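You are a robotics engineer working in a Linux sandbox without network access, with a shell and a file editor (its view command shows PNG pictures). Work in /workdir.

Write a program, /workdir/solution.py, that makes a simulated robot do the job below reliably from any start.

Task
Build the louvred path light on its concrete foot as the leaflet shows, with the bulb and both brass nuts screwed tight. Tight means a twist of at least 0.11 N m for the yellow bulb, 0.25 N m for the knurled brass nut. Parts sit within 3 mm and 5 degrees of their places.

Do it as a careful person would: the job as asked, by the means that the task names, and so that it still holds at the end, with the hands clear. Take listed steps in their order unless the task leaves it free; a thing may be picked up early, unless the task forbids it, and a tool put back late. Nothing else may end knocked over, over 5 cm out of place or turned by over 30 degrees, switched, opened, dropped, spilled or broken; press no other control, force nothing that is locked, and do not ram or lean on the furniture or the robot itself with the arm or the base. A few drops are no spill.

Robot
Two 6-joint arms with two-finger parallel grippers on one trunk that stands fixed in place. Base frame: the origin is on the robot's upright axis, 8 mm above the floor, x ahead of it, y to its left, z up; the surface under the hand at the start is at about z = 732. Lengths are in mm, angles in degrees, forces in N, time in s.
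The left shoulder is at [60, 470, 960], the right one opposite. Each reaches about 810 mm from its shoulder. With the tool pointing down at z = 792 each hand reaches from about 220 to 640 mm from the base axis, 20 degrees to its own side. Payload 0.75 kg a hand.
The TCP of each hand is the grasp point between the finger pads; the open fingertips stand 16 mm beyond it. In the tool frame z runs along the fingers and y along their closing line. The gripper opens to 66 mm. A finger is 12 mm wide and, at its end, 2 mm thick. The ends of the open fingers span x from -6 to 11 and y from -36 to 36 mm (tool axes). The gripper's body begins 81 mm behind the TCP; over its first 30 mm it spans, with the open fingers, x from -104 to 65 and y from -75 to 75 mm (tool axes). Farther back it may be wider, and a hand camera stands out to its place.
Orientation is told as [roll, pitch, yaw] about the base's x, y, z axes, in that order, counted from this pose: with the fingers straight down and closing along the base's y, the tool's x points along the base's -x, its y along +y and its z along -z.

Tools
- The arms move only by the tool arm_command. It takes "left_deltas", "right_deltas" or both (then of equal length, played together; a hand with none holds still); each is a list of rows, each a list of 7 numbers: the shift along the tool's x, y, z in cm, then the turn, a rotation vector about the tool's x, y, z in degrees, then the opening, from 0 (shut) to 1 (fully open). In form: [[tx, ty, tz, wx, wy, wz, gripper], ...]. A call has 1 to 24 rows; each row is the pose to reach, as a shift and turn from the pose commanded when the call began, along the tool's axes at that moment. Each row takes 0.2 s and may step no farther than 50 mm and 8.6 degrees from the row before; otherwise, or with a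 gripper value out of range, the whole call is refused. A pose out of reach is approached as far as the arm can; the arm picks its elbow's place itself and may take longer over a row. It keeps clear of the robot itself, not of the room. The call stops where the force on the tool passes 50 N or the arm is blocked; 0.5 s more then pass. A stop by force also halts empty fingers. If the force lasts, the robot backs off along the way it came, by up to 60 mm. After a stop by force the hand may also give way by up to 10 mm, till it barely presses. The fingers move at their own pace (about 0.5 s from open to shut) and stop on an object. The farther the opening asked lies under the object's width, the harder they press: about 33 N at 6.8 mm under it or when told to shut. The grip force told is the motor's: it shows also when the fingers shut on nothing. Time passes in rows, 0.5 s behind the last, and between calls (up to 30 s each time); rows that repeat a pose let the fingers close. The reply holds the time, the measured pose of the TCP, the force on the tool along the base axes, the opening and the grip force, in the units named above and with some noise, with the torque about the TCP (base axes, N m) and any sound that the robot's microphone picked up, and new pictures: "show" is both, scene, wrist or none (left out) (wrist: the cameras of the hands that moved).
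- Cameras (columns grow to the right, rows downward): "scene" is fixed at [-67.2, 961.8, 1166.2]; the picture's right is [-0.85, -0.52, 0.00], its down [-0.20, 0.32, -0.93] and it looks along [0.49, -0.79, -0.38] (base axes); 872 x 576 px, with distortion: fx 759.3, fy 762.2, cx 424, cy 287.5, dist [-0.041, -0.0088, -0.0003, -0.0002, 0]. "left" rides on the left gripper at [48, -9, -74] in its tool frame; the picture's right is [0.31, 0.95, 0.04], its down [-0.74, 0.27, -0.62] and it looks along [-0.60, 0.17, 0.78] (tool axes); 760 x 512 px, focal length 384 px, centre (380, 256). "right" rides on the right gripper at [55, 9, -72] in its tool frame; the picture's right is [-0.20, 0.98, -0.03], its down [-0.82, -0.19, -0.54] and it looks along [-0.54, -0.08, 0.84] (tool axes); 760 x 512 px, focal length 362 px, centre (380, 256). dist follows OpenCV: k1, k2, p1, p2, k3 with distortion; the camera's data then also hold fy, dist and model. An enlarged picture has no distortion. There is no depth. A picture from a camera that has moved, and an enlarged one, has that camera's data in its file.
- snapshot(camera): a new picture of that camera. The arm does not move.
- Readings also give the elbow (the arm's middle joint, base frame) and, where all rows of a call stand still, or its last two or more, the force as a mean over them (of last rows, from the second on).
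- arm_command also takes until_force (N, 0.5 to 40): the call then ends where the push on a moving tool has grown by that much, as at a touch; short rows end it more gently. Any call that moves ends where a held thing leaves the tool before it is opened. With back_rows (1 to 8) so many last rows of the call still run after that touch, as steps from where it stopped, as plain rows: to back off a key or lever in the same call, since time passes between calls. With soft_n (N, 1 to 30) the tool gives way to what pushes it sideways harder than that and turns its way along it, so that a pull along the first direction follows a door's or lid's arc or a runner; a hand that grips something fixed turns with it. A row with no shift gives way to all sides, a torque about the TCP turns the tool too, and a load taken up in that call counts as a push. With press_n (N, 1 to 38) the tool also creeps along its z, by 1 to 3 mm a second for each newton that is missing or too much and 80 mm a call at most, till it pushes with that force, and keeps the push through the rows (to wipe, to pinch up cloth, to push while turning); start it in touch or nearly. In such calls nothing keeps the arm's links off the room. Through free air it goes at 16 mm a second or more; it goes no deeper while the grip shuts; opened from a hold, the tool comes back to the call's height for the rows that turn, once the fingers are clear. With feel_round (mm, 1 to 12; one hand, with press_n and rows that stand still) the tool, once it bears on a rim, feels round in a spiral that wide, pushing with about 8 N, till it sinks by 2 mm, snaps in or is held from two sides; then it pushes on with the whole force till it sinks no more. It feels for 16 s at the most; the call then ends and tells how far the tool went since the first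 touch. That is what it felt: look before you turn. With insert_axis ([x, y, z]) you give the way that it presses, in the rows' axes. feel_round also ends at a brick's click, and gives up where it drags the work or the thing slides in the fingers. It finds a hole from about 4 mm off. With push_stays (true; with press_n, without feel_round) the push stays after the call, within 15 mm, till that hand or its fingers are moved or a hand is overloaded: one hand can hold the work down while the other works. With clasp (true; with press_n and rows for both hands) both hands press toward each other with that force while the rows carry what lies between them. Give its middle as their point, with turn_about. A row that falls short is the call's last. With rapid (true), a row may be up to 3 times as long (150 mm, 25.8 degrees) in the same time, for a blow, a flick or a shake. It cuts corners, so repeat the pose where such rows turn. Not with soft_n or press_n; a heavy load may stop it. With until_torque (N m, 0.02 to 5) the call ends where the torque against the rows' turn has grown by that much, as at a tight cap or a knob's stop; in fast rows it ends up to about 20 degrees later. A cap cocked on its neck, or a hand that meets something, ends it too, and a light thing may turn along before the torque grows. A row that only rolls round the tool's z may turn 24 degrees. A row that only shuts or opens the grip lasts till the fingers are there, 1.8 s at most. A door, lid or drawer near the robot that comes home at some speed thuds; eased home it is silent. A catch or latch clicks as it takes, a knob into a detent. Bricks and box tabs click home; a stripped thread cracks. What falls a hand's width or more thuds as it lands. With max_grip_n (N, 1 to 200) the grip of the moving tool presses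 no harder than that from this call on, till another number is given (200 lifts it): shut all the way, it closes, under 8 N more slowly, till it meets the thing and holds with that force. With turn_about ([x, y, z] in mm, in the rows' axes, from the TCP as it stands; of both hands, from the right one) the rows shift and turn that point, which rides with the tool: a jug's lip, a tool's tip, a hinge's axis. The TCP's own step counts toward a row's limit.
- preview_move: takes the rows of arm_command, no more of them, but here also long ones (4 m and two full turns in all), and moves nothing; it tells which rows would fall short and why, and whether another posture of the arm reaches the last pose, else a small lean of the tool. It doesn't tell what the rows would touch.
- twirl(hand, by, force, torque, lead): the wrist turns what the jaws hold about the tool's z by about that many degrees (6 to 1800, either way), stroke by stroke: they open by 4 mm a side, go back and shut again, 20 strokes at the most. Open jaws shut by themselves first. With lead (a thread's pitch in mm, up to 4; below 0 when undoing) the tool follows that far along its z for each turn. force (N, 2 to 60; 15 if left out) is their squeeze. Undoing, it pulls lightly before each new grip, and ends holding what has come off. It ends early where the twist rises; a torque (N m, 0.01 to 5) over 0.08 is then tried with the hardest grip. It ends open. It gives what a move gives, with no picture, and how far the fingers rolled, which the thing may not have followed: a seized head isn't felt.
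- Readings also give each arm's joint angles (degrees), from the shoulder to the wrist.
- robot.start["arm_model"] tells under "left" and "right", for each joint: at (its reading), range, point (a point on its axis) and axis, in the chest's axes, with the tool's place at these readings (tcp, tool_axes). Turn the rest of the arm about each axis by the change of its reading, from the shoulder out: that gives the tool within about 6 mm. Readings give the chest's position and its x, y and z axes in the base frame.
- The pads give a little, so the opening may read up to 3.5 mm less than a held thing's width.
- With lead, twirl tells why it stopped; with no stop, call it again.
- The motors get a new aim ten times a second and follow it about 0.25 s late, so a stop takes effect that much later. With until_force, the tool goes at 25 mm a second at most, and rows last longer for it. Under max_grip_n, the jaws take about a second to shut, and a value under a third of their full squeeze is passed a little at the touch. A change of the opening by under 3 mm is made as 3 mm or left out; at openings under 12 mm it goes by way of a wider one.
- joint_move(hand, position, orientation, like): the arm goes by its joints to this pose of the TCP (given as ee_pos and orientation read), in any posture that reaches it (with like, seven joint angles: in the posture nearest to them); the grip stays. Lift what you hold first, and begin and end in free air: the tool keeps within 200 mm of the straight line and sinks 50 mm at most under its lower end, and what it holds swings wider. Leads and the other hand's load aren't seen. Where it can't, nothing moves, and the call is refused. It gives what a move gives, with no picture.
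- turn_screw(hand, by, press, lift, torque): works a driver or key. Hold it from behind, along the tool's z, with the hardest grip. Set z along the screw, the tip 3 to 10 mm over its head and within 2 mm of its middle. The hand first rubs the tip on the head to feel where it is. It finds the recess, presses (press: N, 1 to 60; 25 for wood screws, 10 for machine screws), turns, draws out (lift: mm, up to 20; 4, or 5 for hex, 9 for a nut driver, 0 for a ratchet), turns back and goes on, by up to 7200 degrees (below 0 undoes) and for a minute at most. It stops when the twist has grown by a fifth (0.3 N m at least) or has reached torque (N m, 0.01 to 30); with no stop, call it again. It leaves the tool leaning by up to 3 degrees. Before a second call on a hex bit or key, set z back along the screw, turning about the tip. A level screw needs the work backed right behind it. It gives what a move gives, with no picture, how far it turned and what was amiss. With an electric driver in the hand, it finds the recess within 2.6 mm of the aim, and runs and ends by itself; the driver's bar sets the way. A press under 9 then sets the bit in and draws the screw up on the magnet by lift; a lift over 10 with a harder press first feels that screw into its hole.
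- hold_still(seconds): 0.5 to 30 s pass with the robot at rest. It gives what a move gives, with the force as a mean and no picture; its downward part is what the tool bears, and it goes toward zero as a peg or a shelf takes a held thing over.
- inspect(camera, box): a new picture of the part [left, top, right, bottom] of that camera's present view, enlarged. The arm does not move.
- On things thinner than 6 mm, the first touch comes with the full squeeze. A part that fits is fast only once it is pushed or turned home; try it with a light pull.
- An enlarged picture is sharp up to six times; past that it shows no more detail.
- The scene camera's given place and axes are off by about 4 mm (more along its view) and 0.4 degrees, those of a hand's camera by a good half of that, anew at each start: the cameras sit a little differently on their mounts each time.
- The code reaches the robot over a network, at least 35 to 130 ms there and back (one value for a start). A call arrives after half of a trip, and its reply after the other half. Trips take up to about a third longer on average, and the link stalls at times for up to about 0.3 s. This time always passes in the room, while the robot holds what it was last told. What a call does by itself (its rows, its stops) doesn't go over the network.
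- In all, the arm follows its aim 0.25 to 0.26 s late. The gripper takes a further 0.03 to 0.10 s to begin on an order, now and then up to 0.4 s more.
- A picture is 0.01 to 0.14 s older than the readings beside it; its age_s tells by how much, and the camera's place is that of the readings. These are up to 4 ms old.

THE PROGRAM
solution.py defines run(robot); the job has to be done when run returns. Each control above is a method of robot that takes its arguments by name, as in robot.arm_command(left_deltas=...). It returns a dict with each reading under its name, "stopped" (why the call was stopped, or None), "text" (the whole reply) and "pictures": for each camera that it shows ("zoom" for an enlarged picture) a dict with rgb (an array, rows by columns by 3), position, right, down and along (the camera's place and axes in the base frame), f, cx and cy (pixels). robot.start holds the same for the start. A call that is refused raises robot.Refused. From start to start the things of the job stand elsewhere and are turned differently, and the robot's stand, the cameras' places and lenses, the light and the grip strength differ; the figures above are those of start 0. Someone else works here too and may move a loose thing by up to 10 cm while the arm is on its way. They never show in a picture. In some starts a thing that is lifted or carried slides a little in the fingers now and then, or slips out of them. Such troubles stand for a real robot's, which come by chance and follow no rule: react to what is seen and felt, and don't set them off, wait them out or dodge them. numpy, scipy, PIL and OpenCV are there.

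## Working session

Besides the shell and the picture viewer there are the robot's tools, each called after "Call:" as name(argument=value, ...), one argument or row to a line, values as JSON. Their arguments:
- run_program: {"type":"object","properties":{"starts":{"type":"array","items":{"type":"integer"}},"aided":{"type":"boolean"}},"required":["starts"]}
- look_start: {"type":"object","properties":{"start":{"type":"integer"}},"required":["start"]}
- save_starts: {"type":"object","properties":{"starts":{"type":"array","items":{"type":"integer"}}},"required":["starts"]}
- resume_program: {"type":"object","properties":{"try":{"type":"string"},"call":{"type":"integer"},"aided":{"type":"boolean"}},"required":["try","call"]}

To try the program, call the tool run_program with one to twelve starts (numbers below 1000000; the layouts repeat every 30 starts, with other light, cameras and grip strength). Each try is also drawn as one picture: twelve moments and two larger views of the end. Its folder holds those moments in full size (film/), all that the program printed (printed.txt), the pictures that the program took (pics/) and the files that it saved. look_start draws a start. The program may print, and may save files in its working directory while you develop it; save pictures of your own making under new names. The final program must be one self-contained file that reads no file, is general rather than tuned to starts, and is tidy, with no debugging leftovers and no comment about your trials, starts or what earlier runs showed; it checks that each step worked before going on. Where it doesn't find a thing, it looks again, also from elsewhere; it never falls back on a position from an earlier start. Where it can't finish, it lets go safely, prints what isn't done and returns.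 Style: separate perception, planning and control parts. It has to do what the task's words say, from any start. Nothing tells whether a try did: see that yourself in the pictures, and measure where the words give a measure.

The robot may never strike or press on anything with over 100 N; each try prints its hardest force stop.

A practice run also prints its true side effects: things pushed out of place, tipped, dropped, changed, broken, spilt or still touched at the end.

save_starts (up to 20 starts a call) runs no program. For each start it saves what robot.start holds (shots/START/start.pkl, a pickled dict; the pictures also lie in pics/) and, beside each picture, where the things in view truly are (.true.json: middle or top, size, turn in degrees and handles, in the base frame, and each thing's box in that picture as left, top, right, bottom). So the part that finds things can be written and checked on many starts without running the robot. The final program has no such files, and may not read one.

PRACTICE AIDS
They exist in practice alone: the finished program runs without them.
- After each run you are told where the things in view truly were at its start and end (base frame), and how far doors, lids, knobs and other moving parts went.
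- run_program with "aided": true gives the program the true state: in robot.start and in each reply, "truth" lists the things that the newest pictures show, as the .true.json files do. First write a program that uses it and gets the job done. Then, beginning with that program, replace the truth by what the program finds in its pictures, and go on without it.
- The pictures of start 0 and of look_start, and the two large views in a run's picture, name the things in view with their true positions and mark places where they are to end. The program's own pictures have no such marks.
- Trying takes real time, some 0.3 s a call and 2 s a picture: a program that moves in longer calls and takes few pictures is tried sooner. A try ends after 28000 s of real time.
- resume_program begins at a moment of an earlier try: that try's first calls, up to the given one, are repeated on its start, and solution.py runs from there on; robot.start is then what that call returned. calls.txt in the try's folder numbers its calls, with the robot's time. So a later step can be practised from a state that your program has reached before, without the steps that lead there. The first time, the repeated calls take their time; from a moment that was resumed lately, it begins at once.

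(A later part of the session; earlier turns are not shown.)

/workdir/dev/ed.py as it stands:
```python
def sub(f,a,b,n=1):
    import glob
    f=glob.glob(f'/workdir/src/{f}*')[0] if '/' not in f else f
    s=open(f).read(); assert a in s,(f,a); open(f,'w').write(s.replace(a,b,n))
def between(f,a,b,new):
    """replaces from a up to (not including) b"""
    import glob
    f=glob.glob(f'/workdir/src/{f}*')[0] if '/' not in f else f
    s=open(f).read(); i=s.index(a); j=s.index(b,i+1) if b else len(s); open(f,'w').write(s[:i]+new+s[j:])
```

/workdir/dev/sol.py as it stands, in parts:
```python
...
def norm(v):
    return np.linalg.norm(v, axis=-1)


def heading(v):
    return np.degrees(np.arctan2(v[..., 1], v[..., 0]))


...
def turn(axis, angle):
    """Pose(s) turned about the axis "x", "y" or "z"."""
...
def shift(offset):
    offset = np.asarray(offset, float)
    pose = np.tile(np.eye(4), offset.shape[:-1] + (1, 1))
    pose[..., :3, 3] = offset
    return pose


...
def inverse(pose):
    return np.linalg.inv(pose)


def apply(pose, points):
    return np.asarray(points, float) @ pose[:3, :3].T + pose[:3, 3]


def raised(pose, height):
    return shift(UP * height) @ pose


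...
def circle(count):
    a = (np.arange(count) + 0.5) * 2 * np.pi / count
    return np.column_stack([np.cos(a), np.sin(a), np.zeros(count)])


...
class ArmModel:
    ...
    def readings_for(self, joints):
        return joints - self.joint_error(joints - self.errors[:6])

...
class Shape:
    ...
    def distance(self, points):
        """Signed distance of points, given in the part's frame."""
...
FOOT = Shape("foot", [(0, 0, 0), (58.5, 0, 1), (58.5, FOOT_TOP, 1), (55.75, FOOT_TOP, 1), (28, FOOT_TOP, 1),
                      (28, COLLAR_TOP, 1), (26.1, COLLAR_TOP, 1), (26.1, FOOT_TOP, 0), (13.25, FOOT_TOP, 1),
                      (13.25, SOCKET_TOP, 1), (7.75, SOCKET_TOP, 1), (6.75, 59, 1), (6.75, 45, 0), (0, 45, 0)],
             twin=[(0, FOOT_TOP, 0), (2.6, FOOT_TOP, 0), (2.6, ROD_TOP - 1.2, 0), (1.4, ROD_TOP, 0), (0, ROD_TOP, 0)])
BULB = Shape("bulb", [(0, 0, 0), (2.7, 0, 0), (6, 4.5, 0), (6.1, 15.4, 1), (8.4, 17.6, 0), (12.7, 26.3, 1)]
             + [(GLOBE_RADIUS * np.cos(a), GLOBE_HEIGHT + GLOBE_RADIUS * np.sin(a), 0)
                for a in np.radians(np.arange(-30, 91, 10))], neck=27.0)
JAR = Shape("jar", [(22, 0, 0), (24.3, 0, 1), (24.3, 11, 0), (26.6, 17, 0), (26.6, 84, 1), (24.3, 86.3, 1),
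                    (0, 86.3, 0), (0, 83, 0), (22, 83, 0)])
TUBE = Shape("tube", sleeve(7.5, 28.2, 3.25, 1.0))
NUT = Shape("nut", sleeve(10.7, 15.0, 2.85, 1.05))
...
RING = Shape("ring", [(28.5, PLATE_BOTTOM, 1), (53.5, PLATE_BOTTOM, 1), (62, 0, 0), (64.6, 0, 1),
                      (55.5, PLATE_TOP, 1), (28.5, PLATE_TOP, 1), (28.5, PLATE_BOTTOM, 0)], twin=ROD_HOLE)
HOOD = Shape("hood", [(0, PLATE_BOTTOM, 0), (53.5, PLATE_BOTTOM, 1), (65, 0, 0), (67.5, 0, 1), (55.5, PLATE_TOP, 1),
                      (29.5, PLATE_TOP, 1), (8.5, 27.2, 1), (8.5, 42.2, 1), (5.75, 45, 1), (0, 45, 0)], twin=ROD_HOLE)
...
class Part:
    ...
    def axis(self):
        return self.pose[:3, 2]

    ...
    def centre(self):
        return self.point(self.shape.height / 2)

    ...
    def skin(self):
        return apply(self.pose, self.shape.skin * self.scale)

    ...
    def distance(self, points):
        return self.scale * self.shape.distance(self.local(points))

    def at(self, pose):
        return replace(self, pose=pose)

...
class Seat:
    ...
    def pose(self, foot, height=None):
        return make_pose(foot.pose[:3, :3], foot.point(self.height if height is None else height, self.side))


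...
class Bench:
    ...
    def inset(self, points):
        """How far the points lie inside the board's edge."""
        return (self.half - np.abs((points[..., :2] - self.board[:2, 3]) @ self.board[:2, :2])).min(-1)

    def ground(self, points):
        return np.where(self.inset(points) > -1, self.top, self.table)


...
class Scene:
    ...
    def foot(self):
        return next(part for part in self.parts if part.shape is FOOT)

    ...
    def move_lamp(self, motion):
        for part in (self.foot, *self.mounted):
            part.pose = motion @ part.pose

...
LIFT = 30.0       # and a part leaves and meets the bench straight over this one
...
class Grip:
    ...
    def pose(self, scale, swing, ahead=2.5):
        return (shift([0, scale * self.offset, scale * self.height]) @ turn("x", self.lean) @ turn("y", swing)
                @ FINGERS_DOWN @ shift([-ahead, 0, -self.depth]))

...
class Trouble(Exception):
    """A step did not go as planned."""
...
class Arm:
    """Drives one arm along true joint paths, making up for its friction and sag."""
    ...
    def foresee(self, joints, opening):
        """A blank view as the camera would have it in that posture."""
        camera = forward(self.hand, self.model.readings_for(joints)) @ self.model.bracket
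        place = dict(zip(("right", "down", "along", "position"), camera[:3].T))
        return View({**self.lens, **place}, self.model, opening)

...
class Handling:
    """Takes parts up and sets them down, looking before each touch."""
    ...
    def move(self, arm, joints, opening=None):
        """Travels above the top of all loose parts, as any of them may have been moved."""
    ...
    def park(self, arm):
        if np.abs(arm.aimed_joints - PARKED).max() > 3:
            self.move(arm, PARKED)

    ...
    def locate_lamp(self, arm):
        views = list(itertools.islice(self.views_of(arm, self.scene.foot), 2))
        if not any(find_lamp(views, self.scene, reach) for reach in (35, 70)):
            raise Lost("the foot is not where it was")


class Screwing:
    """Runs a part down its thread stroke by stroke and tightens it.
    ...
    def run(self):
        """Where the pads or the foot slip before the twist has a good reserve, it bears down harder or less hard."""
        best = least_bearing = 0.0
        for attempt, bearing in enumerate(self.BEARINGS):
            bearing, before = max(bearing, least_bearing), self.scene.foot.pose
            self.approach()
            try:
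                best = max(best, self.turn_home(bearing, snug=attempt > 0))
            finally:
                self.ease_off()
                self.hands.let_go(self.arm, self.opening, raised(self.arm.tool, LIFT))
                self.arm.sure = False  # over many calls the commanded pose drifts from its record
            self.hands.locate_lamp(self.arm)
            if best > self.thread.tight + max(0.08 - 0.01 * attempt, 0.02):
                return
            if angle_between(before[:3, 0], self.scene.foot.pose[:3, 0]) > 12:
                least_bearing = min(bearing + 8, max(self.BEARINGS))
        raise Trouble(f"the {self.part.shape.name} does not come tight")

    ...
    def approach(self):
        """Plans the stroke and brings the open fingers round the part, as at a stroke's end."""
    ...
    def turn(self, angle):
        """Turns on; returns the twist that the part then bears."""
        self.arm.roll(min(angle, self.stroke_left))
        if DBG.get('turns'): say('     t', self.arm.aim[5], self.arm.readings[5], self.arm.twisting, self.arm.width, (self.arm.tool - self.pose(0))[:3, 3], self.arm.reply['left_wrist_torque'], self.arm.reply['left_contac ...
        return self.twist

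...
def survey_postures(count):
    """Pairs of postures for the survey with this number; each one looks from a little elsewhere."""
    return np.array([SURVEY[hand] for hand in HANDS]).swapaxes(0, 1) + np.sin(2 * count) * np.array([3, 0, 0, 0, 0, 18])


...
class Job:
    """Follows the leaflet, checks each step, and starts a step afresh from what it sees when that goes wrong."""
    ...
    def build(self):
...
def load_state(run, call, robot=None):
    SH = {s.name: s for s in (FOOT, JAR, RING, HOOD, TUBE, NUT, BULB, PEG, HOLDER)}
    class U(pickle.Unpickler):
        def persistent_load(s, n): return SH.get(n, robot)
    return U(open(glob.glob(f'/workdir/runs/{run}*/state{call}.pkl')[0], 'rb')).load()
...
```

```bash
cd /workdir; grep -v -E "see|closed|grip" runs/058_start46/log.txt | cut -c1-330
```

```text
1460   !! 1.43 times; it has an f, cx and cy of its own
1460   !! 1.43 times; it has an f, cx and cy of its own
1466   foot (-3.6 4.3 0.1) (-0.1 0.0 2.4) 0.56 0.47 0.51 #1 #2
1492 up 133.72/0.46/0.09 133.44/0.88/0.07 132.60/0.74/0.09 131.62/0.46/0.09 131.52/1.06/0.16 130.61/0.85/0.19 130.31/1.25/0.19 129.53/1.17/0.23 128.83/1.17/0.25 128.23/1.27/0.28 127.64/1.38/0.32
1506 down 127.54/1.03/0.24 127.44/0.68/0.15 127.40/0.39/0.09 127.40/0.14/0.10 127.50/-0.01/0.01 127.57/-0.19/-0.01 127.72/-0.29/-0.10 127.71/-0.55/-0.07 127.81/-0.70/-0.07 127.85/-0.91/-0.11 128.41/-0.60/-0.12 128.45/-0.81/-0.12 129.34/-0.17/-0.08 129.40/-0.36/-0.09
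1511 up 129.42/0.36/0.14 129.07/0.70/0.18 128.82/1.16/0.21 128.12/1.16/0.28 127.52/1.25/0.28
1525 down 127.31/0.80/0.25 127.33/0.57/0.16 127.28/0.27/0.09 127.28/0.02/0.08 127.41/-0.10/-0.02 127.41/-0.35/-0.02 127.52/-0.50/-0.09 127.62/-0.65/-0.05 128.26/-0.25/-0.11 128.32/-0.44/-0.04 128.62/-0.39/-0.06 128.69/-0.57/-0.10 128.72/-0.79/-0.11 129.10/-0.66/-0.09
1534 before 134.00 133.91 T 0.00 w 19.50 (0.0 0.1 0.7)
1535   !! stopped in row 10 (left hand): the torque grew by the amount asked; the commanded pose is now the measured one
1535 stop 0.15 stopped in row 10 (left hand): the torque grew by the amount asked; the commanded pose is now the measured one
1535 after 0.15 128.84 128.84 T -0.00 w 19.50 (-0.0 0.1 -0.4)
1536 foot[462, 313, 826]/-95/0 nut[465, 356, 895]/-132/0 nut[458, 270, 895]/-122/0
1559 before 134.01 134.03 T -0.08 w 19.50 (-0.4 0.3 -1.0)
1560   !! stopped in row 11 (left hand): the torque grew by the amount asked; the commanded pose is now the measured one
1560 stop 0.20 stopped in row 11 (left hand): the torque grew by the amount asked; the commanded pose is now the measured one
1560 after 0.2 127.81 127.81 T -0.02 w 19.50 (-0.2 0.1 -1.5)
1561 foot[462, 313, 826]/-95/0 nut[465, 356, 895]/-133/0 nut[458, 270, 895]/-122/0
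1583 before 134.04 133.28 T -0.20 w 19.50 (-0.2 0.6 -1.4)
1584   !! stopped in row 14 (left hand): the torque grew by the amount asked; the commanded pose is now the measured one
1584 stop 0.25 stopped in row 14 (left hand): the torque grew by the amount asked; the commanded pose is now the measured one
1584 after 0.25 126.52 126.52 T 0.02 w 19.50 (0.1 -0.1 -1.8)
1585 foot[461, 313, 826]/-95/0 nut[465, 356, 895]/-133/0 nut[458, 270, 895]/-122/0
1609 before 133.97 133.94 T -0.05 w 19.70 (0.9 -0.1 -1.3)
1610   !! stopped in row 14 (left hand): the torque grew by the amount asked; the commanded pose is now the measured one
1610 stop 0.28 stopped in row 14 (left hand): the torque grew by the amount asked; the commanded pose is now the measured one
1610 after 0.28 126.11 126.11 T 0.01 w 19.50 (0.6 -0.3 -1.5)
1611 foot[461, 313, 826]/-95/0 nut[465, 356, 895]/-134/0 nut[458, 270, 895]/-122/0
1634 before 133.87 133.43 T -0.07 w 19.70 (0.4 0.7 0.3)
1635   !! stopped in row 20 (left hand): the torque grew by the amount asked; the commanded pose is now the measured one
1635 stop 0.31 stopped in row 20 (left hand): the torque grew by the amount asked; the commanded pose is now the measured one
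1635 after 0.31 122.81 122.81 T -0.01 w 19.70 (0.2 0.4 -0.9)
1636 foot[461, 313, 826]/-95/0 nut[465, 356, 895]/-135/0 nut[457, 270, 895]/-122/0
1658 before 133.89 133.52 T -0.15 w 19.90 (0.3 0.0 -2.0)
1659 after 0.35 117.09 118.65 T 0.33 w 19.70 (-0.0 -0.9 -2.7)
1660 foot[460, 313, 826]/-95/0 nut[464, 356, 895]/-137/0 nut[456, 270, 895]/-122/0
```

```bash
cd /workdir/dev; python3 - <<'E'
from ed import *
sub('h_handling','max(0.08 - 0.01 * attempt, 0.02)','0.08 - 0.01 * attempt')
E
cd ..; dev/lr 056_44 40 50; echo; dev/lr 056_45 410 427; echo; dev/lr 056_45 998 1015; echo; dev/lr 056_47 672 720; echo; dev/lr 056_42 345 365
```

```text
43 look foot (-0.1 -0.1 -0.3) 0.08 0.84 #2
43 station (0.0 0.0 0.0) []
47 foot (-0.1 -0.6 0.2) (-0.1 -0.0 -0.1) 0.79 0.79 0.79 #3 #4
47 take bulb (393.5 277.6 773.3) 2.63 left True
47 TROUBLE there is no free way
47 take bulb (393.5 277.6 773.3) 4.08 left True
49 look bulb (7.7 -16.4 0.3) 0.31 0.82 #5
49 TROUBLE the bulb has moved
49 take bulb (401.2 261.1 773.7) 4.24 left False

411 lifted (-0.3 1.1 1.8)
412 load jar (0.6 0.2 -0.5) (0.2 0.1 -0.2) 0.65 #22
414 load jar (0.8 -0.0 1.2) (0.0 1.7 0.0) 0.63 #23
415 at 106.70 (-0.8 -1.4 3.5) 0.30
416 at 91.70 (-0.9 0.1 -0.3) 2.70
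417 at 76.70 (0.7 -0.4 1.5) 2.50
418 at 60.00 (1.1 1.0 -0.1) 3.90
419 at 55.00 (-0.2 -0.3 -0.7) 3.00
420 load jar (-0.0 0.1 0.1) (-0.0 0.0 0.1) 0.66 #24
421 at 51.00 (-0.2 -0.7 -1.1) 2.80
422 at 48.00 (-0.4 -1.1 -0.4) 2.80
423 at 45.00 (0.8 -0.1 -1.2) 3.00
424 at 42.00 (-0.3 1.7 -3.7) 5.90
425 at 39.00 (-1.8 3.7 -6.6) 15.50
425 reached 45.63 37.50
427 TROUBLE the jar did not go onto its seat

999 lifted (-0.3 1.2 -2.5)
1000 load nut (1.8 0.2 0.6) (-0.1 -0.4 0.1) 0.72 #131
1002 load nut (0.2 0.0 -0.3) (-0.2 0.3 0.1) 0.73 #132
1007 rod 7 (0.8 1.2 1.0) 0.77 #133 #134
1008 at 150.00 (0.6 -1.1 -1.1) 0.30
1009 at 145.00 (-0.3 -1.1 1.6) 2.60
1010 load nut (0.0 0.0 -0.1) (-0.1 -0.2 0.1) 0.76 #135
1011 at 141.00 (-1.4 0.2 0.2) 4.60
1012 at 138.00 (-1.8 0.8 -2.4) 12.70
1013 at 134.50 (-2.0 1.1 -5.7) 15.80
1013 reached 140.22 135.50
1015 TROUBLE the nut did not go onto its seat

672 grasped w 15.6 33.5
674 lifted (-0.3 -1.0 2.2)
675 load hood (0.5 -0.2 0.5) (0.1 0.1 -0.1) 0.56 #86
678 load hood (-0.0 -0.1 0.0) (11.2 0.0 30.5) 0.54 #87
678 TROUBLE the hood slid in the fingers
680 load hood (-0.0 -0.0 0.0) (-0.1 -0.0 -0.2) 0.61 #88
681 at 136.00 (-0.3 0.5 1.4) 4.60
682 at 131.00 (0.2 0.4 1.0) 3.80
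683 load hood (0.0 0.0 0.0) (-0.1 0.0 -0.2) 0.62 #89
684 at 127.00 (-0.1 -0.5 0.4) 4.20
685 at 124.00 (-1.2 0.2 -1.5) 7.90
686 at 121.00 (-3.0 0.6 -4.3) 11.40
687 at 118.00 (-4.5 0.9 -7.1) 19.10
687 reached 125.08 113.70
689 TROUBLE the hood did not go onto its seat
691 load hood (0.4 0.0 -0.2) (-0.1 1.6 0.1) 0.67 #90
696 closed in (0.8 -1.3 -0.1)
702 look hood (-1.4 1.6 -0.1) 0.18 0.78 #91
702 station (0.0 0.0 0.0) []
706 foot (0.1 0.0 -0.1) (-0.1 -0.1 -0.1) 0.57 0.46 0.75 #92 #93
706 take hood (475.0 504.8 768.0) 0.28 left True
708 look hood (0.1 -0.4 0.1) 0.11 0.71 #94
713 closed in (-0.3 -0.2 0.5)
714 grasped w 15.6 33.3
716 lifted (0.8 0.4 1.3)
717 load hood (-0.5 -0.3 -0.3) (0.4 -0.0 1.3) 0.66 #95
720 load hood (-0.1 -0.0 0.0) (-0.0 0.0 0.3) 0.59 #96

349 snug 0.25 (-0.2 -0.8 -0.9) 
350 tight? 30 0.00 3 0.00 0.00 0.20 (-0.3 -0.8 -1.0) 
351 stroke 0.00 0.26 (-0.2 -0.7 -1.0) 32.60 [6.0, -4.1, 9.7] 
356 see (-0.2 -1.3 -0.4) 0.82 46.07
358 grip 0 (-0.4 0.8 -0.5) (-0.6 1.0 18.8) 32.60 
360 snug 0.47 (-1.3 0.7 -0.7) 
```

```bash
cd /workdir; dev/use
```

```text
(no output)
```

Call:
run_program(
  starts=[36,48,49,60,61,62,63],
)

```text
start 36: the program ran to its end; ended at 1493 s after 1384 calls; force stops 0; side effects: none; picture: runs/059_start36/film.png
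truly, at the start (base frame, mm): concrete lamp foot middle [438.0, 216.0, 832.0], turned -61.0 degrees; tinted lamp jar middle [526.0, 283.0, 805.0], turned -4.0 degrees; white spacer tube middle [323.0, -63.0, 775.0], turned -73.0 degrees; white spacer tube middle [298.0, 121.0, 775.0], turned 92.0 degrees; green louvre ring middle [291.0, 450.0, 769.0], turned -126.0 degrees; white spacer tube middle [546.0, 192.0, 775.0], turned 136.0 degrees; white spacer tube middle [269.0, -1.0, 756.0], turned -79.0 degrees; green louvre ring middle [518.0, 498.0, 767.0], turned -90.0 degrees; white spacer tube middle [262.0, 227.0, 775.0], turned 12.0 degrees; white spacer tube middle [378.0, -35.0, 775.0], turned -157.0 degrees; black lamp hood middle [518.0, 63.0, 784.0], turned 103.0 degrees; yellow bulb middle [280.0, 272.0, 789.0], turned 23.0 degrees; knurled brass nut middle [320.0, -164.0, 757.0], turned 39.0 degrees; knurled brass nut middle [426.0, -100.0, 768.0], turned 22.0 degrees; path light board middle [406.0, 210.0, 761.0], turned -79.0 degrees
truly, at the end (base frame, mm): concrete lamp foot middle [413.0, 209.0, 832.0], turned -66.0 degrees; green louvre ring middle [412.0, 209.0, 823.0], turned 114.0 degrees; green louvre ring middle [412.0, 209.0, 855.0], turned -66.0 degrees; black lamp hood middle [412.0, 209.0, 901.0], turned 113.0 degrees; knurled brass nut middle [431.0, 168.0, 903.0], turned 21.0 degrees; knurled brass nut middle [395.0, 250.0, 903.0], turned -149.0 degrees; amber bulb middle [549.0, 720.0, 781.0], turned -128.0 degrees; path light board middle [405.0, 211.0, 761.0], turned -79.0 degrees; black lamp holder middle [483.0, 770.0, 778.0], turned -128.0 degrees
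The path light is built; the bulb and both nuts are tight.

start 48: the program ran to its end; ended at 1539 s after 1350 calls; force stops 0; side effects: none; picture: runs/059_start48/film.png
truly, at the start (base frame, mm): concrete lamp foot middle [488.0, 31.0, 815.0], turned -69.0 degrees; tinted lamp jar middle [355.0, 57.0, 788.0], turned 66.0 degrees; white spacer tube middle [560.0, -102.0, 758.0], turned -142.0 degrees; white spacer tube middle [309.0, -158.0, 747.0], turned 53.0 degrees; green louvre ring middle [378.0, 294.0, 753.0], turned 147.0 degrees; white spacer tube middle [607.0, -79.0, 758.0], turned -83.0 degrees; white spacer tube middle [572.0, 103.0, 758.0], turned -79.0 degrees; green louvre ring middle [552.0, 207.0, 753.0], turned 64.0 degrees; white spacer tube middle [587.0, -4.0, 758.0], turned -147.0 degrees; white spacer tube middle [364.0, -113.0, 758.0], turned 22.0 degrees; black lamp hood middle [567.0, -234.0, 767.0], turned -26.0 degrees; yellow bulb middle [323.0, 153.0, 762.0], turned 162.0 degrees; knurled brass nut middle [486.0, -63.0, 752.0], turned 152.0 degrees; knurled brass nut middle [427.0, -268.0, 752.0], turned -18.0 degrees; path light board middle [461.0, 42.0, 744.0], turned -86.0 degrees
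truly, at the end (base frame, mm): concrete lamp foot middle [427.0, 137.0, 815.0], turned -71.0 degrees; white spacer tube middle [442.0, 95.0, 829.0], turned -113.0 degrees; white spacer tube middle [442.0, 95.0, 861.0], turned 40.0 degrees; green louvre ring middle [427.0, 136.0, 837.0], turned 108.0 degrees; white spacer tube middle [413.0, 179.0, 797.0], turned -138.0 degrees; green louvre ring middle [427.0, 138.0, 806.0], turned 110.0 degrees; white spacer tube middle [442.0, 96.0, 797.0], turned -43.0 degrees; black lamp hood middle [427.0, 136.0, 884.0], turned 109.0 degrees; knurled brass nut middle [412.0, 179.0, 886.0], turned 103.0 degrees; knurled brass nut middle [442.0, 95.0, 886.0], turned 36.0 degrees; black lamp holder middle [533.0, 585.0, 761.0], turned -32.0 degrees; black lamp holder middle [592.0, 548.0, 761.0], turned -32.0 degrees; amber bulb middle [576.0, 654.0, 764.0], turned -32.0 degrees; four-hole block middle [583.0, 599.0, 742.0], turned -32.0 degrees; amber bulb middle [635.0, 617.0, 764.0], turned -32.0 degrees
The path light is built; the bulb and both nuts are tight.

start 49: the program ran to its end; ended at 1399 s after 1341 calls; force stops 0; side effects: none; picture: runs/059_start49/film.png
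truly, at the start (base frame, mm): concrete lamp foot middle [640.0, 231.0, 831.0], turned 21.0 degrees; tinted lamp jar middle [395.0, 92.0, 804.0], turned 86.0 degrees; white spacer tube middle [437.0, -106.0, 775.0], turned -133.0 degrees; white spacer tube middle [477.0, 17.0, 775.0], turned 136.0 degrees; green louvre ring middle [328.0, 513.0, 769.0], turned -126.0 degrees; white spacer tube middle [409.0, 43.0, 775.0], turned -125.0 degrees; white spacer tube middle [315.0, 341.0, 775.0], turned 114.0 degrees; green louvre ring middle [565.0, 555.0, 765.0], turned -8.0 degrees; white spacer tube middle [416.0, 10.0, 775.0], turned -145.0 degrees; white spacer tube middle [536.0, 129.0, 775.0], turned 45.0 degrees; black lamp hood middle [631.0, 50.0, 783.0], turned 91.0 degrees; yellow bulb middle [519.0, 320.0, 778.0], turned 119.0 degrees; knurled brass nut middle [494.0, -145.0, 756.0], turned -127.0 degrees; knurled brass nut middle [531.0, -60.0, 768.0], turned -170.0 degrees; path light board middle [495.0, 219.0, 761.0], turned -75.0 degrees; amber bulb middle [535.0, 709.0, 780.0], turned -110.0 degrees
truly, at the end (base frame, mm): concrete lamp foot middle [423.0, 218.0, 831.0], turned 18.0 degrees; tinted lamp jar middle [423.0, 217.0, 843.0], turned 103.0 degrees; white spacer tube middle [465.0, 231.0, 845.0], turned 49.0 degrees; green louvre ring middle [422.0, 218.0, 822.0], turned -163.0 degrees; green louvre ring middle [423.0, 218.0, 853.0], turned -163.0 degrees; black lamp hood middle [424.0, 217.0, 899.0], turned 18.0 degrees; knurled brass nut middle [465.0, 231.0, 901.0], turned 13.0 degrees; knurled brass nut middle [381.0, 204.0, 901.0], turned 61.0 degrees; amber bulb middle [535.0, 709.0, 780.0], turned -110.0 degrees; black lamp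 holder middle [458.0, 737.0, 778.0], turned -110.0 degrees; path light board middle [494.0, 219.0, 761.0], turned -75.0 degrees; four-hole block middle [506.0, 756.0, 758.0], turned -110.0 degrees; amber bulb middle [559.0, 774.0, 780.0], turned -110.0 degrees; black lamp holder middle [482.0, 802.0, 778.0], turned -110.0 degrees
The path light is built; the bulb and both nuts are tight.

start 60: the program ran to its end; ended at 1410 s after 1328 calls; force stops 0; side effects: none; picture: runs/059_start60/film.png
truly, at the start (base frame, mm): concrete lamp foot middle [466.0, 209.0, 812.0], turned -68.0 degrees; tinted lamp jar middle [572.0, 343.0, 787.0], turned 89.0 degrees; white spacer tube middle [524.0, -132.0, 747.0], turned -49.0 degrees; white spacer tube middle [566.0, 219.0, 758.0], turned -27.0 degrees; green louvre ring middle [298.0, 430.0, 752.0], turned -2.0 degrees; white spacer tube middle [341.0, 102.0, 758.0], turned -134.0 degrees; white spacer tube middle [360.0, 54.0, 758.0], turned 115.0 degrees; green louvre ring middle [500.0, 567.0, 749.0], turned -6.0 degrees; white spacer tube middle [613.0, 250.0, 747.0], turned 73.0 degrees; white spacer tube middle [555.0, -97.0, 758.0], turned 148.0 degrees; black lamp hood middle [566.0, 0.0, 766.0], turned -92.0 degrees; yellow bulb middle [522.0, 313.0, 761.0], turned -98.0 degrees; knurled brass nut middle [518.0, -101.0, 751.0], turned -166.0 degrees; knurled brass nut middle [433.0, -56.0, 751.0], turned 138.0 degrees; path light board middle [455.0, 213.0, 744.0], turned -82.0 degrees; path light leaflet middle [770.0, 292.0, 865.0], turned -80.0 degrees
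truly, at the end (base frame, mm): concrete lamp foot middle [414.0, 238.0, 812.0], turned -68.0 degrees; tinted lamp jar middle [415.0, 238.0, 824.0], turned 134.0 degrees; white spacer tube middle [399.0, 277.0, 795.0], turned -74.0 degrees; green louvre ring middle [415.0, 237.0, 804.0], turned -69.0 degrees; white spacer tube middle [398.0, 278.0, 826.0], turned 98.0 degrees; green louvre ring middle [414.0, 237.0, 834.0], turned -68.0 degrees; white spacer tube middle [430.0, 198.0, 826.0], turned 177.0 degrees; white spacer tube middle [398.0, 279.0, 857.0], turned 178.0 degrees; black lamp hood middle [413.0, 238.0, 879.0], turned -68.0 degrees; yellow bulb middle [414.0, 238.0, 816.0], turned -101.0 degrees; knurled brass nut middle [430.0, 198.0, 881.0], turned 7.0 degrees; knurled brass nut middle [398.0, 278.0, 881.0], turned -177.0 degrees; path light board middle [454.0, 213.0, 744.0], turned -82.0 degrees; black lamp holder middle [528.0, 745.0, 761.0], turned -114.0 degrees; amber bulb middle [600.0, 712.0, 763.0], turned -114.0 degrees
The path light is built; the bulb and both nuts are tight.

start 61: the program ran to its end; ended at 1465 s after 1372 calls; force stops 0; side effects: none; picture: runs/059_start61/film.png
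truly, at the start (base frame, mm): concrete lamp foot middle [520.0, 225.0, 820.0], turned -86.0 degrees; tinted lamp jar middle [585.0, 323.0, 793.0], turned 17.0 degrees; white spacer tube middle [658.0, 154.0, 763.0], turned -37.0 degrees; white spacer tube middle [350.0, 280.0, 763.0], turned 147.0 degrees; green louvre ring middle [346.0, 454.0, 757.0], turned -66.0 degrees; white spacer tube middle [578.0, -115.0, 763.0], turned 126.0 degrees; white spacer tube middle [436.0, -97.0, 763.0], turned -39.0 degrees; green louvre ring middle [545.0, 486.0, 757.0], turned -27.0 degrees; white spacer tube middle [420.0, -149.0, 763.0], turned -47.0 degrees; white spacer tube middle [541.0, 130.0, 763.0], turned -154.0 degrees; black lamp hood middle [593.0, 5.0, 772.0], turned -18.0 degrees; yellow bulb middle [415.0, 328.0, 766.0], turned 122.0 degrees; knurled brass nut middle [386.0, 103.0, 756.0], turned 163.0 degrees; knurled brass nut middle [488.0, -57.0, 756.0], turned 96.0 degrees; path light board middle [500.0, 203.0, 749.0], turned -82.0 degrees
truly, at the end (base frame, mm): concrete lamp foot middle [412.0, 213.0, 820.0], turned -78.0 degrees; tinted lamp jar middle [412.0, 213.0, 832.0], turned -73.0 degrees; white spacer tube middle [421.0, 170.0, 834.0], turned 53.0 degrees; white spacer tube middle [421.0, 170.0, 802.0], turned -45.0 degrees; green louvre ring middle [412.0, 213.0, 811.0], turned -77.0 degrees; green louvre ring middle [413.0, 214.0, 843.0], turned -79.0 degrees; white spacer tube middle [421.0, 170.0, 866.0], turned 80.0 degrees; black lamp hood middle [413.0, 213.0, 890.0], turned -78.0 degrees; knurled brass nut middle [421.0, 169.0, 891.0], turned -41.0 degrees; knurled brass nut middle [403.0, 257.0, 891.0], turned -78.0 degrees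; path light board middle [499.0, 200.0, 749.0], turned -82.0 degrees; black lamp holder middle [587.0, 737.0, 766.0], turned -104.0 degrees
The path light is built; the bulb and both nuts are tight.

start 62: the program ran to its end; ended at 1416 s after 1363 calls; force stops 0; side effects: none; picture: runs/059_start62/film.png
truly, at the start (base frame, mm): concrete lamp foot middle [502.0, 60.0, 820.0], turned -102.0 degrees; tinted lamp jar middle [640.0, 126.0, 794.0], turned -70.0 degrees; white spacer tube middle [402.0, -204.0, 765.0], turned -14.0 degrees; white spacer tube middle [351.0, -116.0, 765.0], turned -111.0 degrees; green louvre ring middle [435.0, 358.0, 759.0], turned 67.0 degrees; white spacer tube middle [626.0, 26.0, 765.0], turned 39.0 degrees; white spacer tube middle [427.0, -51.0, 765.0], turned 12.0 degrees; green louvre ring middle [645.0, 325.0, 759.0], turned -160.0 degrees; white spacer tube middle [366.0, -46.0, 765.0], turned 7.0 degrees; white spacer tube middle [523.0, -290.0, 746.0], turned 175.0 degrees; black lamp hood middle [595.0, -155.0, 773.0], turned -151.0 degrees; yellow bulb middle [486.0, 189.0, 768.0], turned 12.0 degrees; knurled brass nut middle [347.0, 59.0, 747.0], turned 18.0 degrees; knurled brass nut middle [429.0, -184.0, 758.0], turned 158.0 degrees; path light board middle [509.0, 75.0, 751.0], turned -96.0 degrees
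truly, at the end (base frame, mm): concrete lamp foot middle [482.0, 229.0, 820.0], turned -110.0 degrees; tinted lamp jar middle [483.0, 229.0, 832.0], turned -128.0 degrees; white spacer tube middle [497.0, 269.0, 834.0], turned -138.0 degrees; green louvre ring middle [483.0, 229.0, 811.0], turned 70.0 degrees; white spacer tube middle [497.0, 270.0, 803.0], turned -16.0 degrees; green louvre ring middle [482.0, 229.0, 842.0], turned -109.0 degrees; white spacer tube middle [497.0, 270.0, 865.0], turned -40.0 degrees; black lamp hood middle [483.0, 229.0, 888.0], turned -110.0 degrees; knurled brass nut middle [467.0, 188.0, 890.0], turned -20.0 degrees; knurled brass nut middle [497.0, 270.0, 890.0], turned 143.0 degrees; black lamp holder middle [711.0, 593.0, 768.0], turned -64.0 degrees
The path light is built; the bulb and both nuts are tight.

start 63: the program ran to its end; ended at 1488 s after 1333 calls; force stops 0; side effects: none; picture: runs/059_start63/film.png
truly, at the start (base frame, mm): concrete lamp foot middle [473.0, 41.0, 823.0], turned -109.0 degrees; tinted lamp jar middle [388.0, 185.0, 798.0], turned -16.0 degrees; white spacer tube middle [435.0, -324.0, 758.0], turned -7.0 degrees; white spacer tube middle [593.0, 36.0, 769.0], turned 124.0 degrees; green louvre ring middle [404.0, 366.0, 759.0], turned -51.0 degrees; white spacer tube middle [254.0, -249.0, 751.0], turned -94.0 degrees; white spacer tube middle [359.0, 106.0, 769.0], turned -44.0 degrees; green louvre ring middle [666.0, 307.0, 759.0], turned 80.0 degrees; white spacer tube middle [327.0, 163.0, 758.0], turned -154.0 degrees; white spacer tube middle [343.0, -33.0, 769.0], turned -83.0 degrees; black lamp hood middle [492.0, -191.0, 777.0], turned 133.0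 degrees; yellow bulb middle [345.0, 13.0, 772.0], turned 77.0 degrees; knurled brass nut middle [284.0, -102.0, 751.0], turned 155.0 degrees; knurled brass nut middle [373.0, -234.0, 762.0], turned -112.0 degrees; path light board middle [469.0, 19.0, 755.0], turned -100.0 degrees
truly, at the end (base frame, mm): concrete lamp foot middle [485.0, 239.0, 823.0], turned -114.0 degrees; white spacer tube middle [469.0, 200.0, 836.0], turned -159.0 degrees; green louvre ring middle [486.0, 239.0, 814.0], turned -114.0 degrees; green louvre ring middle [486.0, 239.0, 845.0], turned 66.0 degrees; white spacer tube middle [502.0, 278.0, 836.0], turned -81.0 degrees; black lamp hood middle [486.0, 238.0, 889.0], turned -114.0 degrees; knurled brass nut middle [468.0, 200.0, 891.0], turned 102.0 degrees; knurled brass nut middle [502.0, 278.0, 891.0], turned 133.0 degrees; black lamp holder middle [673.0, 536.0, 772.0], turned -63.0 degrees; black lamp holder middle [703.0, 477.0, 772.0], turned -63.0 degrees; four-hole block middle [721.0, 523.0, 753.0], turned -63.0 degrees
The path light is built; the bulb and both nuts are tight.
```

```bash
cd /workdir; cat > dev/sm <<'E'
#!/bin/bash
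for d in /workdir/runs/$1_start*; do echo "== ${d##*start}"; grep -E "TROUBLE|tight|gone" $d/log.txt | awk '/tight\?/{if($4>0.1) print $1,$2,$3,$4,$5; next} /tight /{next} {print}' | cut -c1-130; done
E
chmod +x dev/sm; dev/sm 059
```

```text
== 36
78 TROUBLE the bulb is not between the fingers
692 TROUBLE stopped in row 1 (left hand): the held thing left the tool; the commanded pose is now the measured one
692 TROUBLE the nut slipped out
985 tight? 30 0.27 25
1022 tight? 45 0.22 16
1071 tight? 20 0.33 26
1339 tight? 30 0.31 29
== 48
== 49
63 TROUBLE the bulb has moved
537 TROUBLE the ring is not where it was
556    gone ring (570.2 552.7 764.2) 0.07
== 60
53 TROUBLE the bulb is not where it was
72    gone bulb (531.9 314.2 760.4) -0.08
1315 tight? 30 0.34 26
== 61
263 TROUBLE the jar is not where it was
282    gone jar (582.9 322.2 794.0) -0.01
907 tight? 30 0.21 22
964 tight? 45 0.35 33
1208 tight? 30 0.18 13
1267 tight? 45 0.31 34
1309 tight? 20 0.28 17
1355 tight? 35 0.33 21
== 62
1070 TROUBLE the fingers did not get round the nut
== 63
63 TROUBLE the bulb has moved
```

```bash
cd /workdir; cat src/e_paths.py; cd dev; cat > t5.py <<'E'
from data import *
seen={}
for d in sorted(glob.glob('/workdir/runs/05[3-9]*/state18.pkl')):
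    run=d.split('/')[-2]; s=int(run.split('start')[1])%30; seen[s]=run
for s,run in sorted(seen.items()):
    sc=load_state(run,18).scene; B=sc.bench.board
    f=lambda sh:[apply(inverse(B),p.centre)[:2].round().astype(int).tolist() for p in sc.parts if p.shape is sh]
    print(s,run,B[:3,3].round(),round(heading(B[:3,0])),f(FOOT),f(RING),f(HOOD),f(JAR))
E
python3 t5.py
```

```text
# =====================================================================================
# Planning: free paths and viewpoints
# =====================================================================================

JOINT_RANGE = np.array([[-110, -40, 30, -100, 12, -168], [110, 66, 158, 100, 121, 168]], float)
FINGER_FACES = [np.unique(ConvexHull(piece).equations.round(6), axis=0) for piece in FINGER_PIECES]
BODY_CORNERS = np.vstack([lattice(*box.T) for box in BODY_BOXES])
STAND = np.vstack([lattice([80, 120, 158], np.arange(-600, 600, 8), [790, 850])]
                  + [SHOULDER[hand] + radius * circle(24) + UP * z
                     for hand in HANDS for radius, z in ((90, -80), (55, -30), (55, 30))])
TRAVEL_GAP = 18.0


def strain(joints):
    """How awkward a posture is: about 0 in mid-range, 1 at a limit, infinite beyond it."""
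    spare = np.nan_to_num(np.minimum(joints - JOINT_RANGE[0], JOINT_RANGE[1] - joints), nan=-1.0)
    return np.where((spare > 0).all(-1), np.exp(-np.abs(spare) / 14).sum(-1), np.inf)


def gripper_distance(points, opening):
    """Distance (rather less than more) of points in the tool frame from the gripper."""
    folded = np.column_stack([points[:, 0], np.abs(points[:, 1]) - opening / 2, points[:, 2], np.ones(len(points))])
    folded = folded[(np.abs(folded[:, :3] - [0, 12, -32]) < [70, 55, 90]).all(1)]
    gaps = [(faces @ folded.T).max(0) for faces in FINGER_FACES]
    gaps += [np.maximum(low - points, points - high).T.max(0) for low, high in BODY_BOXES]
    return np.concatenate(gaps).min(initial=40.0)


def joint_path(hand, start, goal, stride=50.0, swing=16.0, least=1):
    """Steps from one set of joint angles to another, none longer than the stride or wider than the swing."""
    for count in itertools.count(least):
        path = np.linspace(start, goal, count + 1)
        poses = forward(hand, path)
        steps = inverse(poses[:-1]) @ poses[1:]
        if norm(steps[:, :3, 3]).max() <= stride and norm(rotation_vector(steps)).max() <= swing:
            return list(path[1:])


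def straight_path(model, start, goal, stride, swing=6.0):
    """Joint angles along the straight way between two poses of the tool."""
    step = inverse(start) @ goal
    count = int(max(norm(step[:3, 3]) / stride, norm(rotation_vector(step)) / swing)) + 1
    return list(model.solve(np.array([blend(start, goal, (i + 1) / count) for i in range(count)])))


@dataclass
class Space:
    """The room that one arm has among some points, with its opening and its load (posed in the tool frame)."""
    model: ArmModel
    bench: Bench
    points: np.ndarray
    opening: float = FULL_OPENING
    load: Part = None

    @cached_property
    def outline(self):
        finger = np.vstack(FINGER_PIECES) + [0, self.opening / 2, 0]
        return np.vstack([finger, finger * [1, -1, 1], BODY_CORNERS] + ([self.load.skin[::3]] if self.load else []))

    def gap(self, tool):
        """The least distance of the gripper and its load from anything."""
        near = apply(inverse(tool), self.points[norm(self.points - apply(tool, [0, 0, -60])) < 210])
        outline = apply(tool, self.outline)
        gap = min(gripper_distance(near, self.opening), (outline[:, 2] - self.bench.ground(outline)).min())
        if self.load:
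            return self.load.distance(near[norm(near - self.load.centre) < self.load.size + 40]).min(initial=gap)
        return gap

    def arm_gap(self, joints):
        told = forward(self.model.hand, joints - self.model.errors[:6])
        own = gripper_distance(apply(inverse(told), STAND), FULL_OPENING) - 10
        _, elbow, wrist, tool = self.model.stand() @ np.array(link_poses(self.model.hand, joints))
        offsets = self.points[self.points[:, 2] > min(wrist[2, 3], elbow[2, 3]) - 90] - elbow[:3, 3]
        aside = offsets - np.clip(offsets @ elbow[:3, 0], 0, FOREARM)[:, None] * elbow[:3, 0]
        return min(own, self.gap(tool), (norm(aside) - FOREARM_RADIUS).min(initial=40.0))

    def way_gap(self, tools):
        """The least gap over some poses of the tool; minus infinity if one is out of reach."""
        postures, least = self.model.solve(np.asarray(tools)), np.inf
        if not np.isfinite(strain(postures)).all():
            return -np.inf
        for joints in postures:
            least = min(least, self.arm_gap(joints))
            if least < 0:
                break
        return least

    def at_height(self, joints, height):
        """The posture with the tool at that height: straight up where the arm reaches, else by the shoulder."""
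        tool = self.model.tool(joints)
        moved = self.model.solve(raised(tool, height - tool[2, 3]))
        if np.isfinite(strain(moved)):
            return moved
        reach = norm((tool[:3, 3] - SHOULDER[self.model.hand])[:2])
        return joints - [0, np.degrees((height - tool[2, 3]) / reach), 0, 0, 0, 0]

    def is_free(self, corners, gap=TRAVEL_GAP):
        return all(self.arm_gap(joints) > gap for start, goal in zip(corners, corners[1:])
                   for joints in joint_path(self.model.hand, start, goal, 14, 8))

    def exit(self, joints, level):
        """Corners of a free way up till hand and load are above a level: straight, or first a little aside."""
        tool = self.model.tool(joints)
        gap = min(self.arm_gap(joints) - 1, TRAVEL_GAP / 3)
        height = tool[2, 3] + max(level - apply(tool, self.outline)[:, 2].min(), 0)
        for aside in np.vstack([np.zeros(3), 20 * circle(8), 50 * circle(8)]):
            corner = self.model.solve(shift(aside) @ tool)
            if np.isfinite(strain(corner)) or not aside.any():
                corners = [corner, self.at_height(corner, height)]
                if self.is_free([joints, *corners], gap):
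                    return corners
        return None

    def crossing(self, start, goal):
        """Corners of a free way across that climbs as late as it can and comes down as soon as it can."""
        low, high = self.model.tool(np.array([start, goal]))[:, 2, 3]
        if low > high:
            return self.crossing(goal, start)[::-1]
        for joints in np.linspace(goal, start, 14):
            corners = [self.at_height(joints, low), self.at_height(joints, high), goal]
            if np.isfinite(strain(corners[0])) and self.is_free(corners) and self.is_free([corners[0], start]):
                return [start, *corners]
        return []

    def route(self, start, goal, level):
        """Corners of a free way between two postures (up, across above the level, down); a load is kept low."""
        tools = self.model.tool(np.array([start, goal]))
        lowest = min(apply(tool, self.outline)[:, 2].min() for tool in tools)
        if norm((tools[1] - tools[0])[:2, 3]) < 50 or lowest > level:
            gap = min(self.arm_gap(start) - 1, self.arm_gap(goal) - 1, TRAVEL_GAP)
            if self.is_free([start, goal], TRAVEL_GAP if np.abs(goal - start).max() > 12 else gap):
                return [goal]
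            level = lowest + 20
        first = None
        for height in level + np.arange(0, 300, 20):
            up, down = self.exit(start, height), self.exit(goal, height)
            first = first or up
            if not (up and down and self.is_free([up[-1], down[-1]])):
                continue
            low_way = self.crossing(first[-1], down[-1]) if self.load else []
            return [*(first + low_way if low_way else up), *down[::-1], goal]
        return None

    def viewpoints(self, target, distance, directions):
        """Postures from which the camera sees the target ahead of the fingers, best first, for each direction."""
        mount = self.model.mount()
        sight = pose_along(mount[:3, :3] @ [0.0, -0.36, 1.0], mount[:3, 3]) @ shift([0, 0, distance])
        for direction in directions:
            tools = pose_along(-direction, target) @ turn("z", np.arange(0, 360, 15)) @ inverse(sight)
            postures = self.model.solve(tools)
            costs = strain(postures) + 0.5 * (1 + tools[:, 2, 2]) + np.abs(postures[:, 5]) / 600
            order = [i for i in np.argsort(costs) if np.isfinite(costs[i]) and tools[i, 2, 2] < -0.4]
            yield next((postures[i] for i in order if self.arm_gap(postures[i]) > TRAVEL_GAP), None)
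0 059_start60 [465. 211. 743.] 8 [[11, -2]] [[-125, 240], [94, 347]] [[81, -224]] [[134, 116]]
1 059_start61 [497. 199. 749.] 8 [[24, 21]] [[86, 276], [-116, 274]] [[64, -206]] [[103, 109]]
2 059_start62 [504.  74. 750.] -5 [[-5, -13]] [[114, 264], [-100, 278]] [[108, -219]] [[127, 66]]
3 059_start63 [466.  16. 754.] -9 [[1, 25]] [[-121, 334], [147, 320]] [[59, -201]] [[-107, 153]]
4 053_start34 [400. 197. 744.] 13 [[12, -5]] [[154, 261], [-89, 321]] [[77, -145]] [[-123, 157]]
5 055_start35 [490. 169. 751.] 9 [[-4, -6]] [[136, 308], [-113, 283]] [[52, -178]] [[103, 110]]
6 059_start36 [409. 206. 761.] 10 [[34, 0]] [[-66, 257], [166, 261]] [[82, -166]] [[132, 49]]
7 055_start37 [524. 140. 743.] 8 [[17, -6]] [[91, 281], [-122, 286]] [[83, -261]] [[-133, -54]]
8 055_start38 [427.  84. 745.] 2 [[24, 19]] [[168, 291], [-93, 243]] [[54, -193]] [[148, 145]]
9 055_start39 [419. 228. 745.] 8 [[3, 12]] [[-121, 228], [141, 193]] [[111, -243]] [[15, 134]]
10 053_start40 [471. 200. 744.] 2 [[11, 18]] [[139, 236], [-123, 338]] [[90, -205]] [[25, 137]]
11 056_start41 [426. 221. 743.] 5 [[28, -11]] [[-122, 279], [113, 273]] [[119, -184]] [[147, 69]]
12 056_start42 [433. 177. 750.] 2 [[162, -77]] [[-100, 292], [118, 205]] [[69, -265]] [[43, 51]]
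13 056_start43 [434. 200. 750.] 2 [[37, -16]] [[-63, 222], [146, 265]] [[81, -209]] [[247, -3]]
14 056_start44 [449. 121. 756.] -8 [[10, 6]] [[116, 269], [-101, 237]] [[105, -250]] [[135, 90]]
15 056_start45 [438. -38. 754.] -12 [[6, -14]] [[-117, 261], [86, 332]] [[65, -205]] [[79, 172]]
16 056_start46 [516. 177. 758.] 9 [[19, 24]] [[-87, 286], [124, 234]] [[49, -156]] [[138, 57]]
17 056_start47 [446. 243. 745.] 9 [[64, -18]] [[-117, 222], [124, 257]] [[98, -176]] [[-96, -128]]
18 059_start48 [452.  42. 743.] 4 [[28, -13]] [[-64, 257], [104, 159]] [[89, -284]] [[-103, 22]]
19 059_start49 [496. 214. 760.] 15 [[145, -25]] [[-84, 330], [157, 309]] [[89, -197]] [[-128, -95]]
```

```bash
cd /workdir/dev; cat > kin.py <<'E'
from data import *
import copy, traceback
LOG=[]
def _say(*x):
    if x[0] in ('TROUBLE','take','station'): LOG.append(' '.join(str(np.round(v,1)) if isinstance(v,(float,np.ndarray)) else str(v) for v in x))
sol.say=_say; sol.snap=lambda *a,**k:''; sol.mark=lambda *a:None; sol.state=lambda a:''
seen={}
for d in sorted(glob.glob('/workdir/runs/0[56][0-9]*/state18.pkl')):
    run=d.split('/')[-2]
    if run>='053': seen[int(run.split('start')[1])%30]=run
JOBS=[load_state(r,18) for r in seen.values()]
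def follow(s,path,**k):
    if not np.isfinite(path).all(): raise Trouble('a pose is out of reach')
    if len(path): s.aim=s.readings=s.model.readings_for(path[-1])
    s.width=s.want if getattr(s,'want',None) and s.opening==(66 if s.spreads else 0) else s.opening
Arm.follow=follow
def jump(s,r): s.aim=s.readings=r; s.sure=True
Arm.jump=jump
Arm.picture=lambda s,t,r:s.foresee(s.joints,s.width)
sol.track=lambda p,*a,**k:(p,1.0)
sol.find_lamp=lambda v,*a:len(v)==2
Handling.sight_foot=lambda s,a,v:s.scene.foot
_g=Handling.grasp; _c=Handling.close_in; _l=Handling.let_go
def grasp(s,p,h):
    a=s.arms[h.hand]; a.next=(p.scale*h.grip.width,h.grip.spreads); return _g(s,p,h)
def close_in(a,g,w):
    r=_c(a,g,w)
    if getattr(a,'next',None): a.want,a.spreads=a.next; a.next=None
    return r
def let_go(a,o,r): a.want=None; _l(a,o,r)
Handling.grasp=grasp; Handling.close_in=staticmethod(close_in); Handling.let_go=staticmethod(let_go)
def srun(s):
    s.arm.next=None; s.approach(); LOG.append('sweep %d'%s.sweep); s.hands.let_go(s.arm,s.opening,raised(s.arm.tool,LIFT))
    c=shift(s.scene.foot.pose[:3,3]); s.scene.move_lamp(shift(np.r_[RNG.normal(0,7,2),0])@c@turn('z',-RNG.uniform(0,20))@inverse(c)); s.hands.locate_lamp(s.arm)
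Screwing.run=srun
def look_round(s,seat):
    for a in s.arms.values(): s.hands.park(a)
    P=survey_postures(1)
    for a,p,q in zip(s.arms.values(),P[0],P[-1]): s.hands.move(a,p,66); a.follow([q])
    s.stale=s.foot_ready=False
Job.look_round=look_round
def layout(seed):
    global RNG
    RNG=rng=np.random.default_rng(seed); job=load_state(rng.choice(list(seen.values())),18); b=job.scene.bench
    c=b.board[:3,3]; n=np.r_[np.clip(c[:2]+rng.uniform(-30,30,2),[395,-45],[535,255]),c[2]]
    M=shift(n)@turn('z',np.clip(heading(b.board[:3,0])+rng.uniform(-6,6),-15,15)-heading(b.board[:3,0]))@shift(-c)
    b.board=M@b.board; b.leaflet=M@b.leaflet; b.points=apply(M,b.points); b.clutter=apply(M,b.clutter)
    for f in b.fixtures: f.pose=M@f.pose
    parts=[]
    def ok(p,others):
        return all(o.distance(p.skin).min()>3 and norm((o.centre-p.centre)[:2])>(60 if o.shape.has_twins else 9) for o in others) and all(f.distance(p.skin).min()>-1 for f in b.fixtures) and norm(b.clutter-p.centre).min()>p.size+15
    def drop(p): p.pose=raised(p.pose,(b.ground(p.skin)-p.skin[:,2]).max()); return p
    for sh in (FOOT,HOOD,RING,RING,JAR,BULB,NUT,NUT)+(TUBE,)*6:
        for t in range(500):
            o=JOBS[rng.integers(len(JOBS))].scene; c=[p for p in o.parts if p.shape is sh]; q=c[rng.integers(len(c))]
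            L=inverse(o.bench.board)@q.pose; L[:3,3]*=b.scale/o.bench.scale
            if abs(q.axis[2])>.998 and (sh in (RING,HOOD) or sh is FOOT and rng.random()<.3): L=L@turn('z',rng.uniform(0,360))
            p=Part(sh,b.board@L,b.scale)
            if ok(p,parts): parts.append(p); break
        else: return layout(seed+100000)
    for k in range(2):
        p=parts[rng.choice([1,2,3,4,5,5,5,6,8,9])]
        for t in range(100):
            q=drop(p.at(shift(circle(36)[rng.integers(36)]*rng.uniform(20,100))@p.pose))
            if ok(q,[o for o in parts if o is not p]) and abs(q.centre[2]-p.centre[2])<2 and (b.inset(q.centre)>5)==(b.inset(p.centre)>0): p.pose=q.pose; break
    job.scene.parts=parts; job.stale=False; job.foot_ready=False
    return job
if __name__=='__main__':
  for seed in range(*map(int,sys.argv[1:4])):
    job=layout(seed); LOG.clear(); t=time.time()
    try: job.build(); r='ok'
    except Exception as e: r='FAIL %s'%e
    print(seed,r,'%ds'%(time.time()-t),'takes',sum(l.startswith('take') for l in LOG),[l[6:] for l in LOG if l.startswith('sweep')],[l[8:200] for l in LOG if l.startswith('TROUBLE')][:4],flush=True)
    open(f'/tmp/kin{seed}.txt','w').write('\n'.join(LOG))
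E
export OMP_NUM_THREADS=1 OPENBLAS_NUM_THREADS=1; (python3 kin.py 0 100 2 > r1.txt 2>&1 &); (python3 kin.py 1 100 2 > r2.txt 2>&1 &); sleep 420; cat r1.txt r2.txt
```

```text
0 ok 15s takes 14 ['70', '275', '275'] []
2 ok 15s takes 13 ['70', '275', '275'] []
4 ok 14s takes 14 ['70', '275', '275'] []
6 ok 20s takes 19 ['70', '275', '275'] []
8 ok 16s takes 15 ['70', '275', '275'] []
10 ok 17s takes 14 ['70', '275', '275'] []
12 ok 28s takes 16 ['70', '275', '275'] []
14 ok 36s takes 21 ['70', '275', '275'] []
16 FAIL the tube cannot be grasped 18s takes 23 ['70'] ['the tube cannot be grasped', 'the tube cannot be grasped', 'the tube cannot be grasped', 'the tube cannot be grasped']
18 ok 12s takes 14 ['70', '275', '275'] []
20 ok 22s takes 17 ['70', '275', '275'] []
22 ok 14s takes 13 ['70', '275', '275'] []
24 ok 18s takes 18 ['70', '275', '275'] []
26 ok 36s takes 16 ['70', '275', '275'] []
28 ok 37s takes 16 ['70', '275', '275'] []
30 ok 18s takes 17 ['70', '275', '275'] []
32 ok 29s takes 16 ['70', '275', '275'] []
34 ok 25s takes 21 ['70', '275', '275'] []
1 FAIL the tube cannot be grasped 19s takes 22 ['70'] ['the tube cannot be grasped', 'the tube cannot be grasped', 'the tube cannot be grasped', 'the tube cannot be grasped']
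3 ok 14s takes 15 ['70', '275', '275'] []
5 ok 19s takes 15 ['70', '275', '275'] []
7 ok 18s takes 16 ['70', '275', '275'] []
9 FAIL the jar cannot be grasped 6s takes 13 ['70'] ['the jar cannot be grasped', 'the jar cannot be grasped', 'the jar cannot be grasped', 'the jar cannot be grasped']
11 ok 25s takes 18 ['70', '275', '275'] []
13 ok 14s takes 13 ['70', '275', '275'] []
15 ok 19s takes 18 ['70', '275', '275'] []
17 ok 16s takes 13 ['70', '275', '275'] []
19 ok 20s takes 17 ['70', '275', '275'] []
21 ok 16s takes 13 ['70', '275', '275'] []
23 ok 30s takes 17 ['70', '275', '275'] []
25 ok 19s takes 16 ['70', '275', '275'] []
27 ok 16s takes 14 ['70', '275', '275'] []
29 ok 18s takes 16 ['70', '275', '275'] []
31 FAIL the foot cannot be grasped 5s takes 0 [] ['the foot cannot be grasped', 'the foot cannot be grasped', 'the foot cannot be grasped', 'the foot cannot be grasped']
33 ok 15s takes 15 ['70', '275', '275'] []
35 ok 19s takes 16 ['70', '275', '275'] []
37 FAIL the foot cannot be grasped 4s takes 2 [] ['the foot cannot be grasped', 'the foot cannot be grasped', 'the foot cannot be grasped', 'the foot cannot be grasped']
39 ok 19s takes 14 ['70', '275', '275'] []
41 FAIL the tube cannot be grasped 51s takes 18 ['70'] ['the tube cannot be grasped', 'the tube cannot be grasped', 'the tube cannot be grasped', 'the tube cannot be grasped']
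43 ok 17s takes 18 ['70', '275', '275'] []
```

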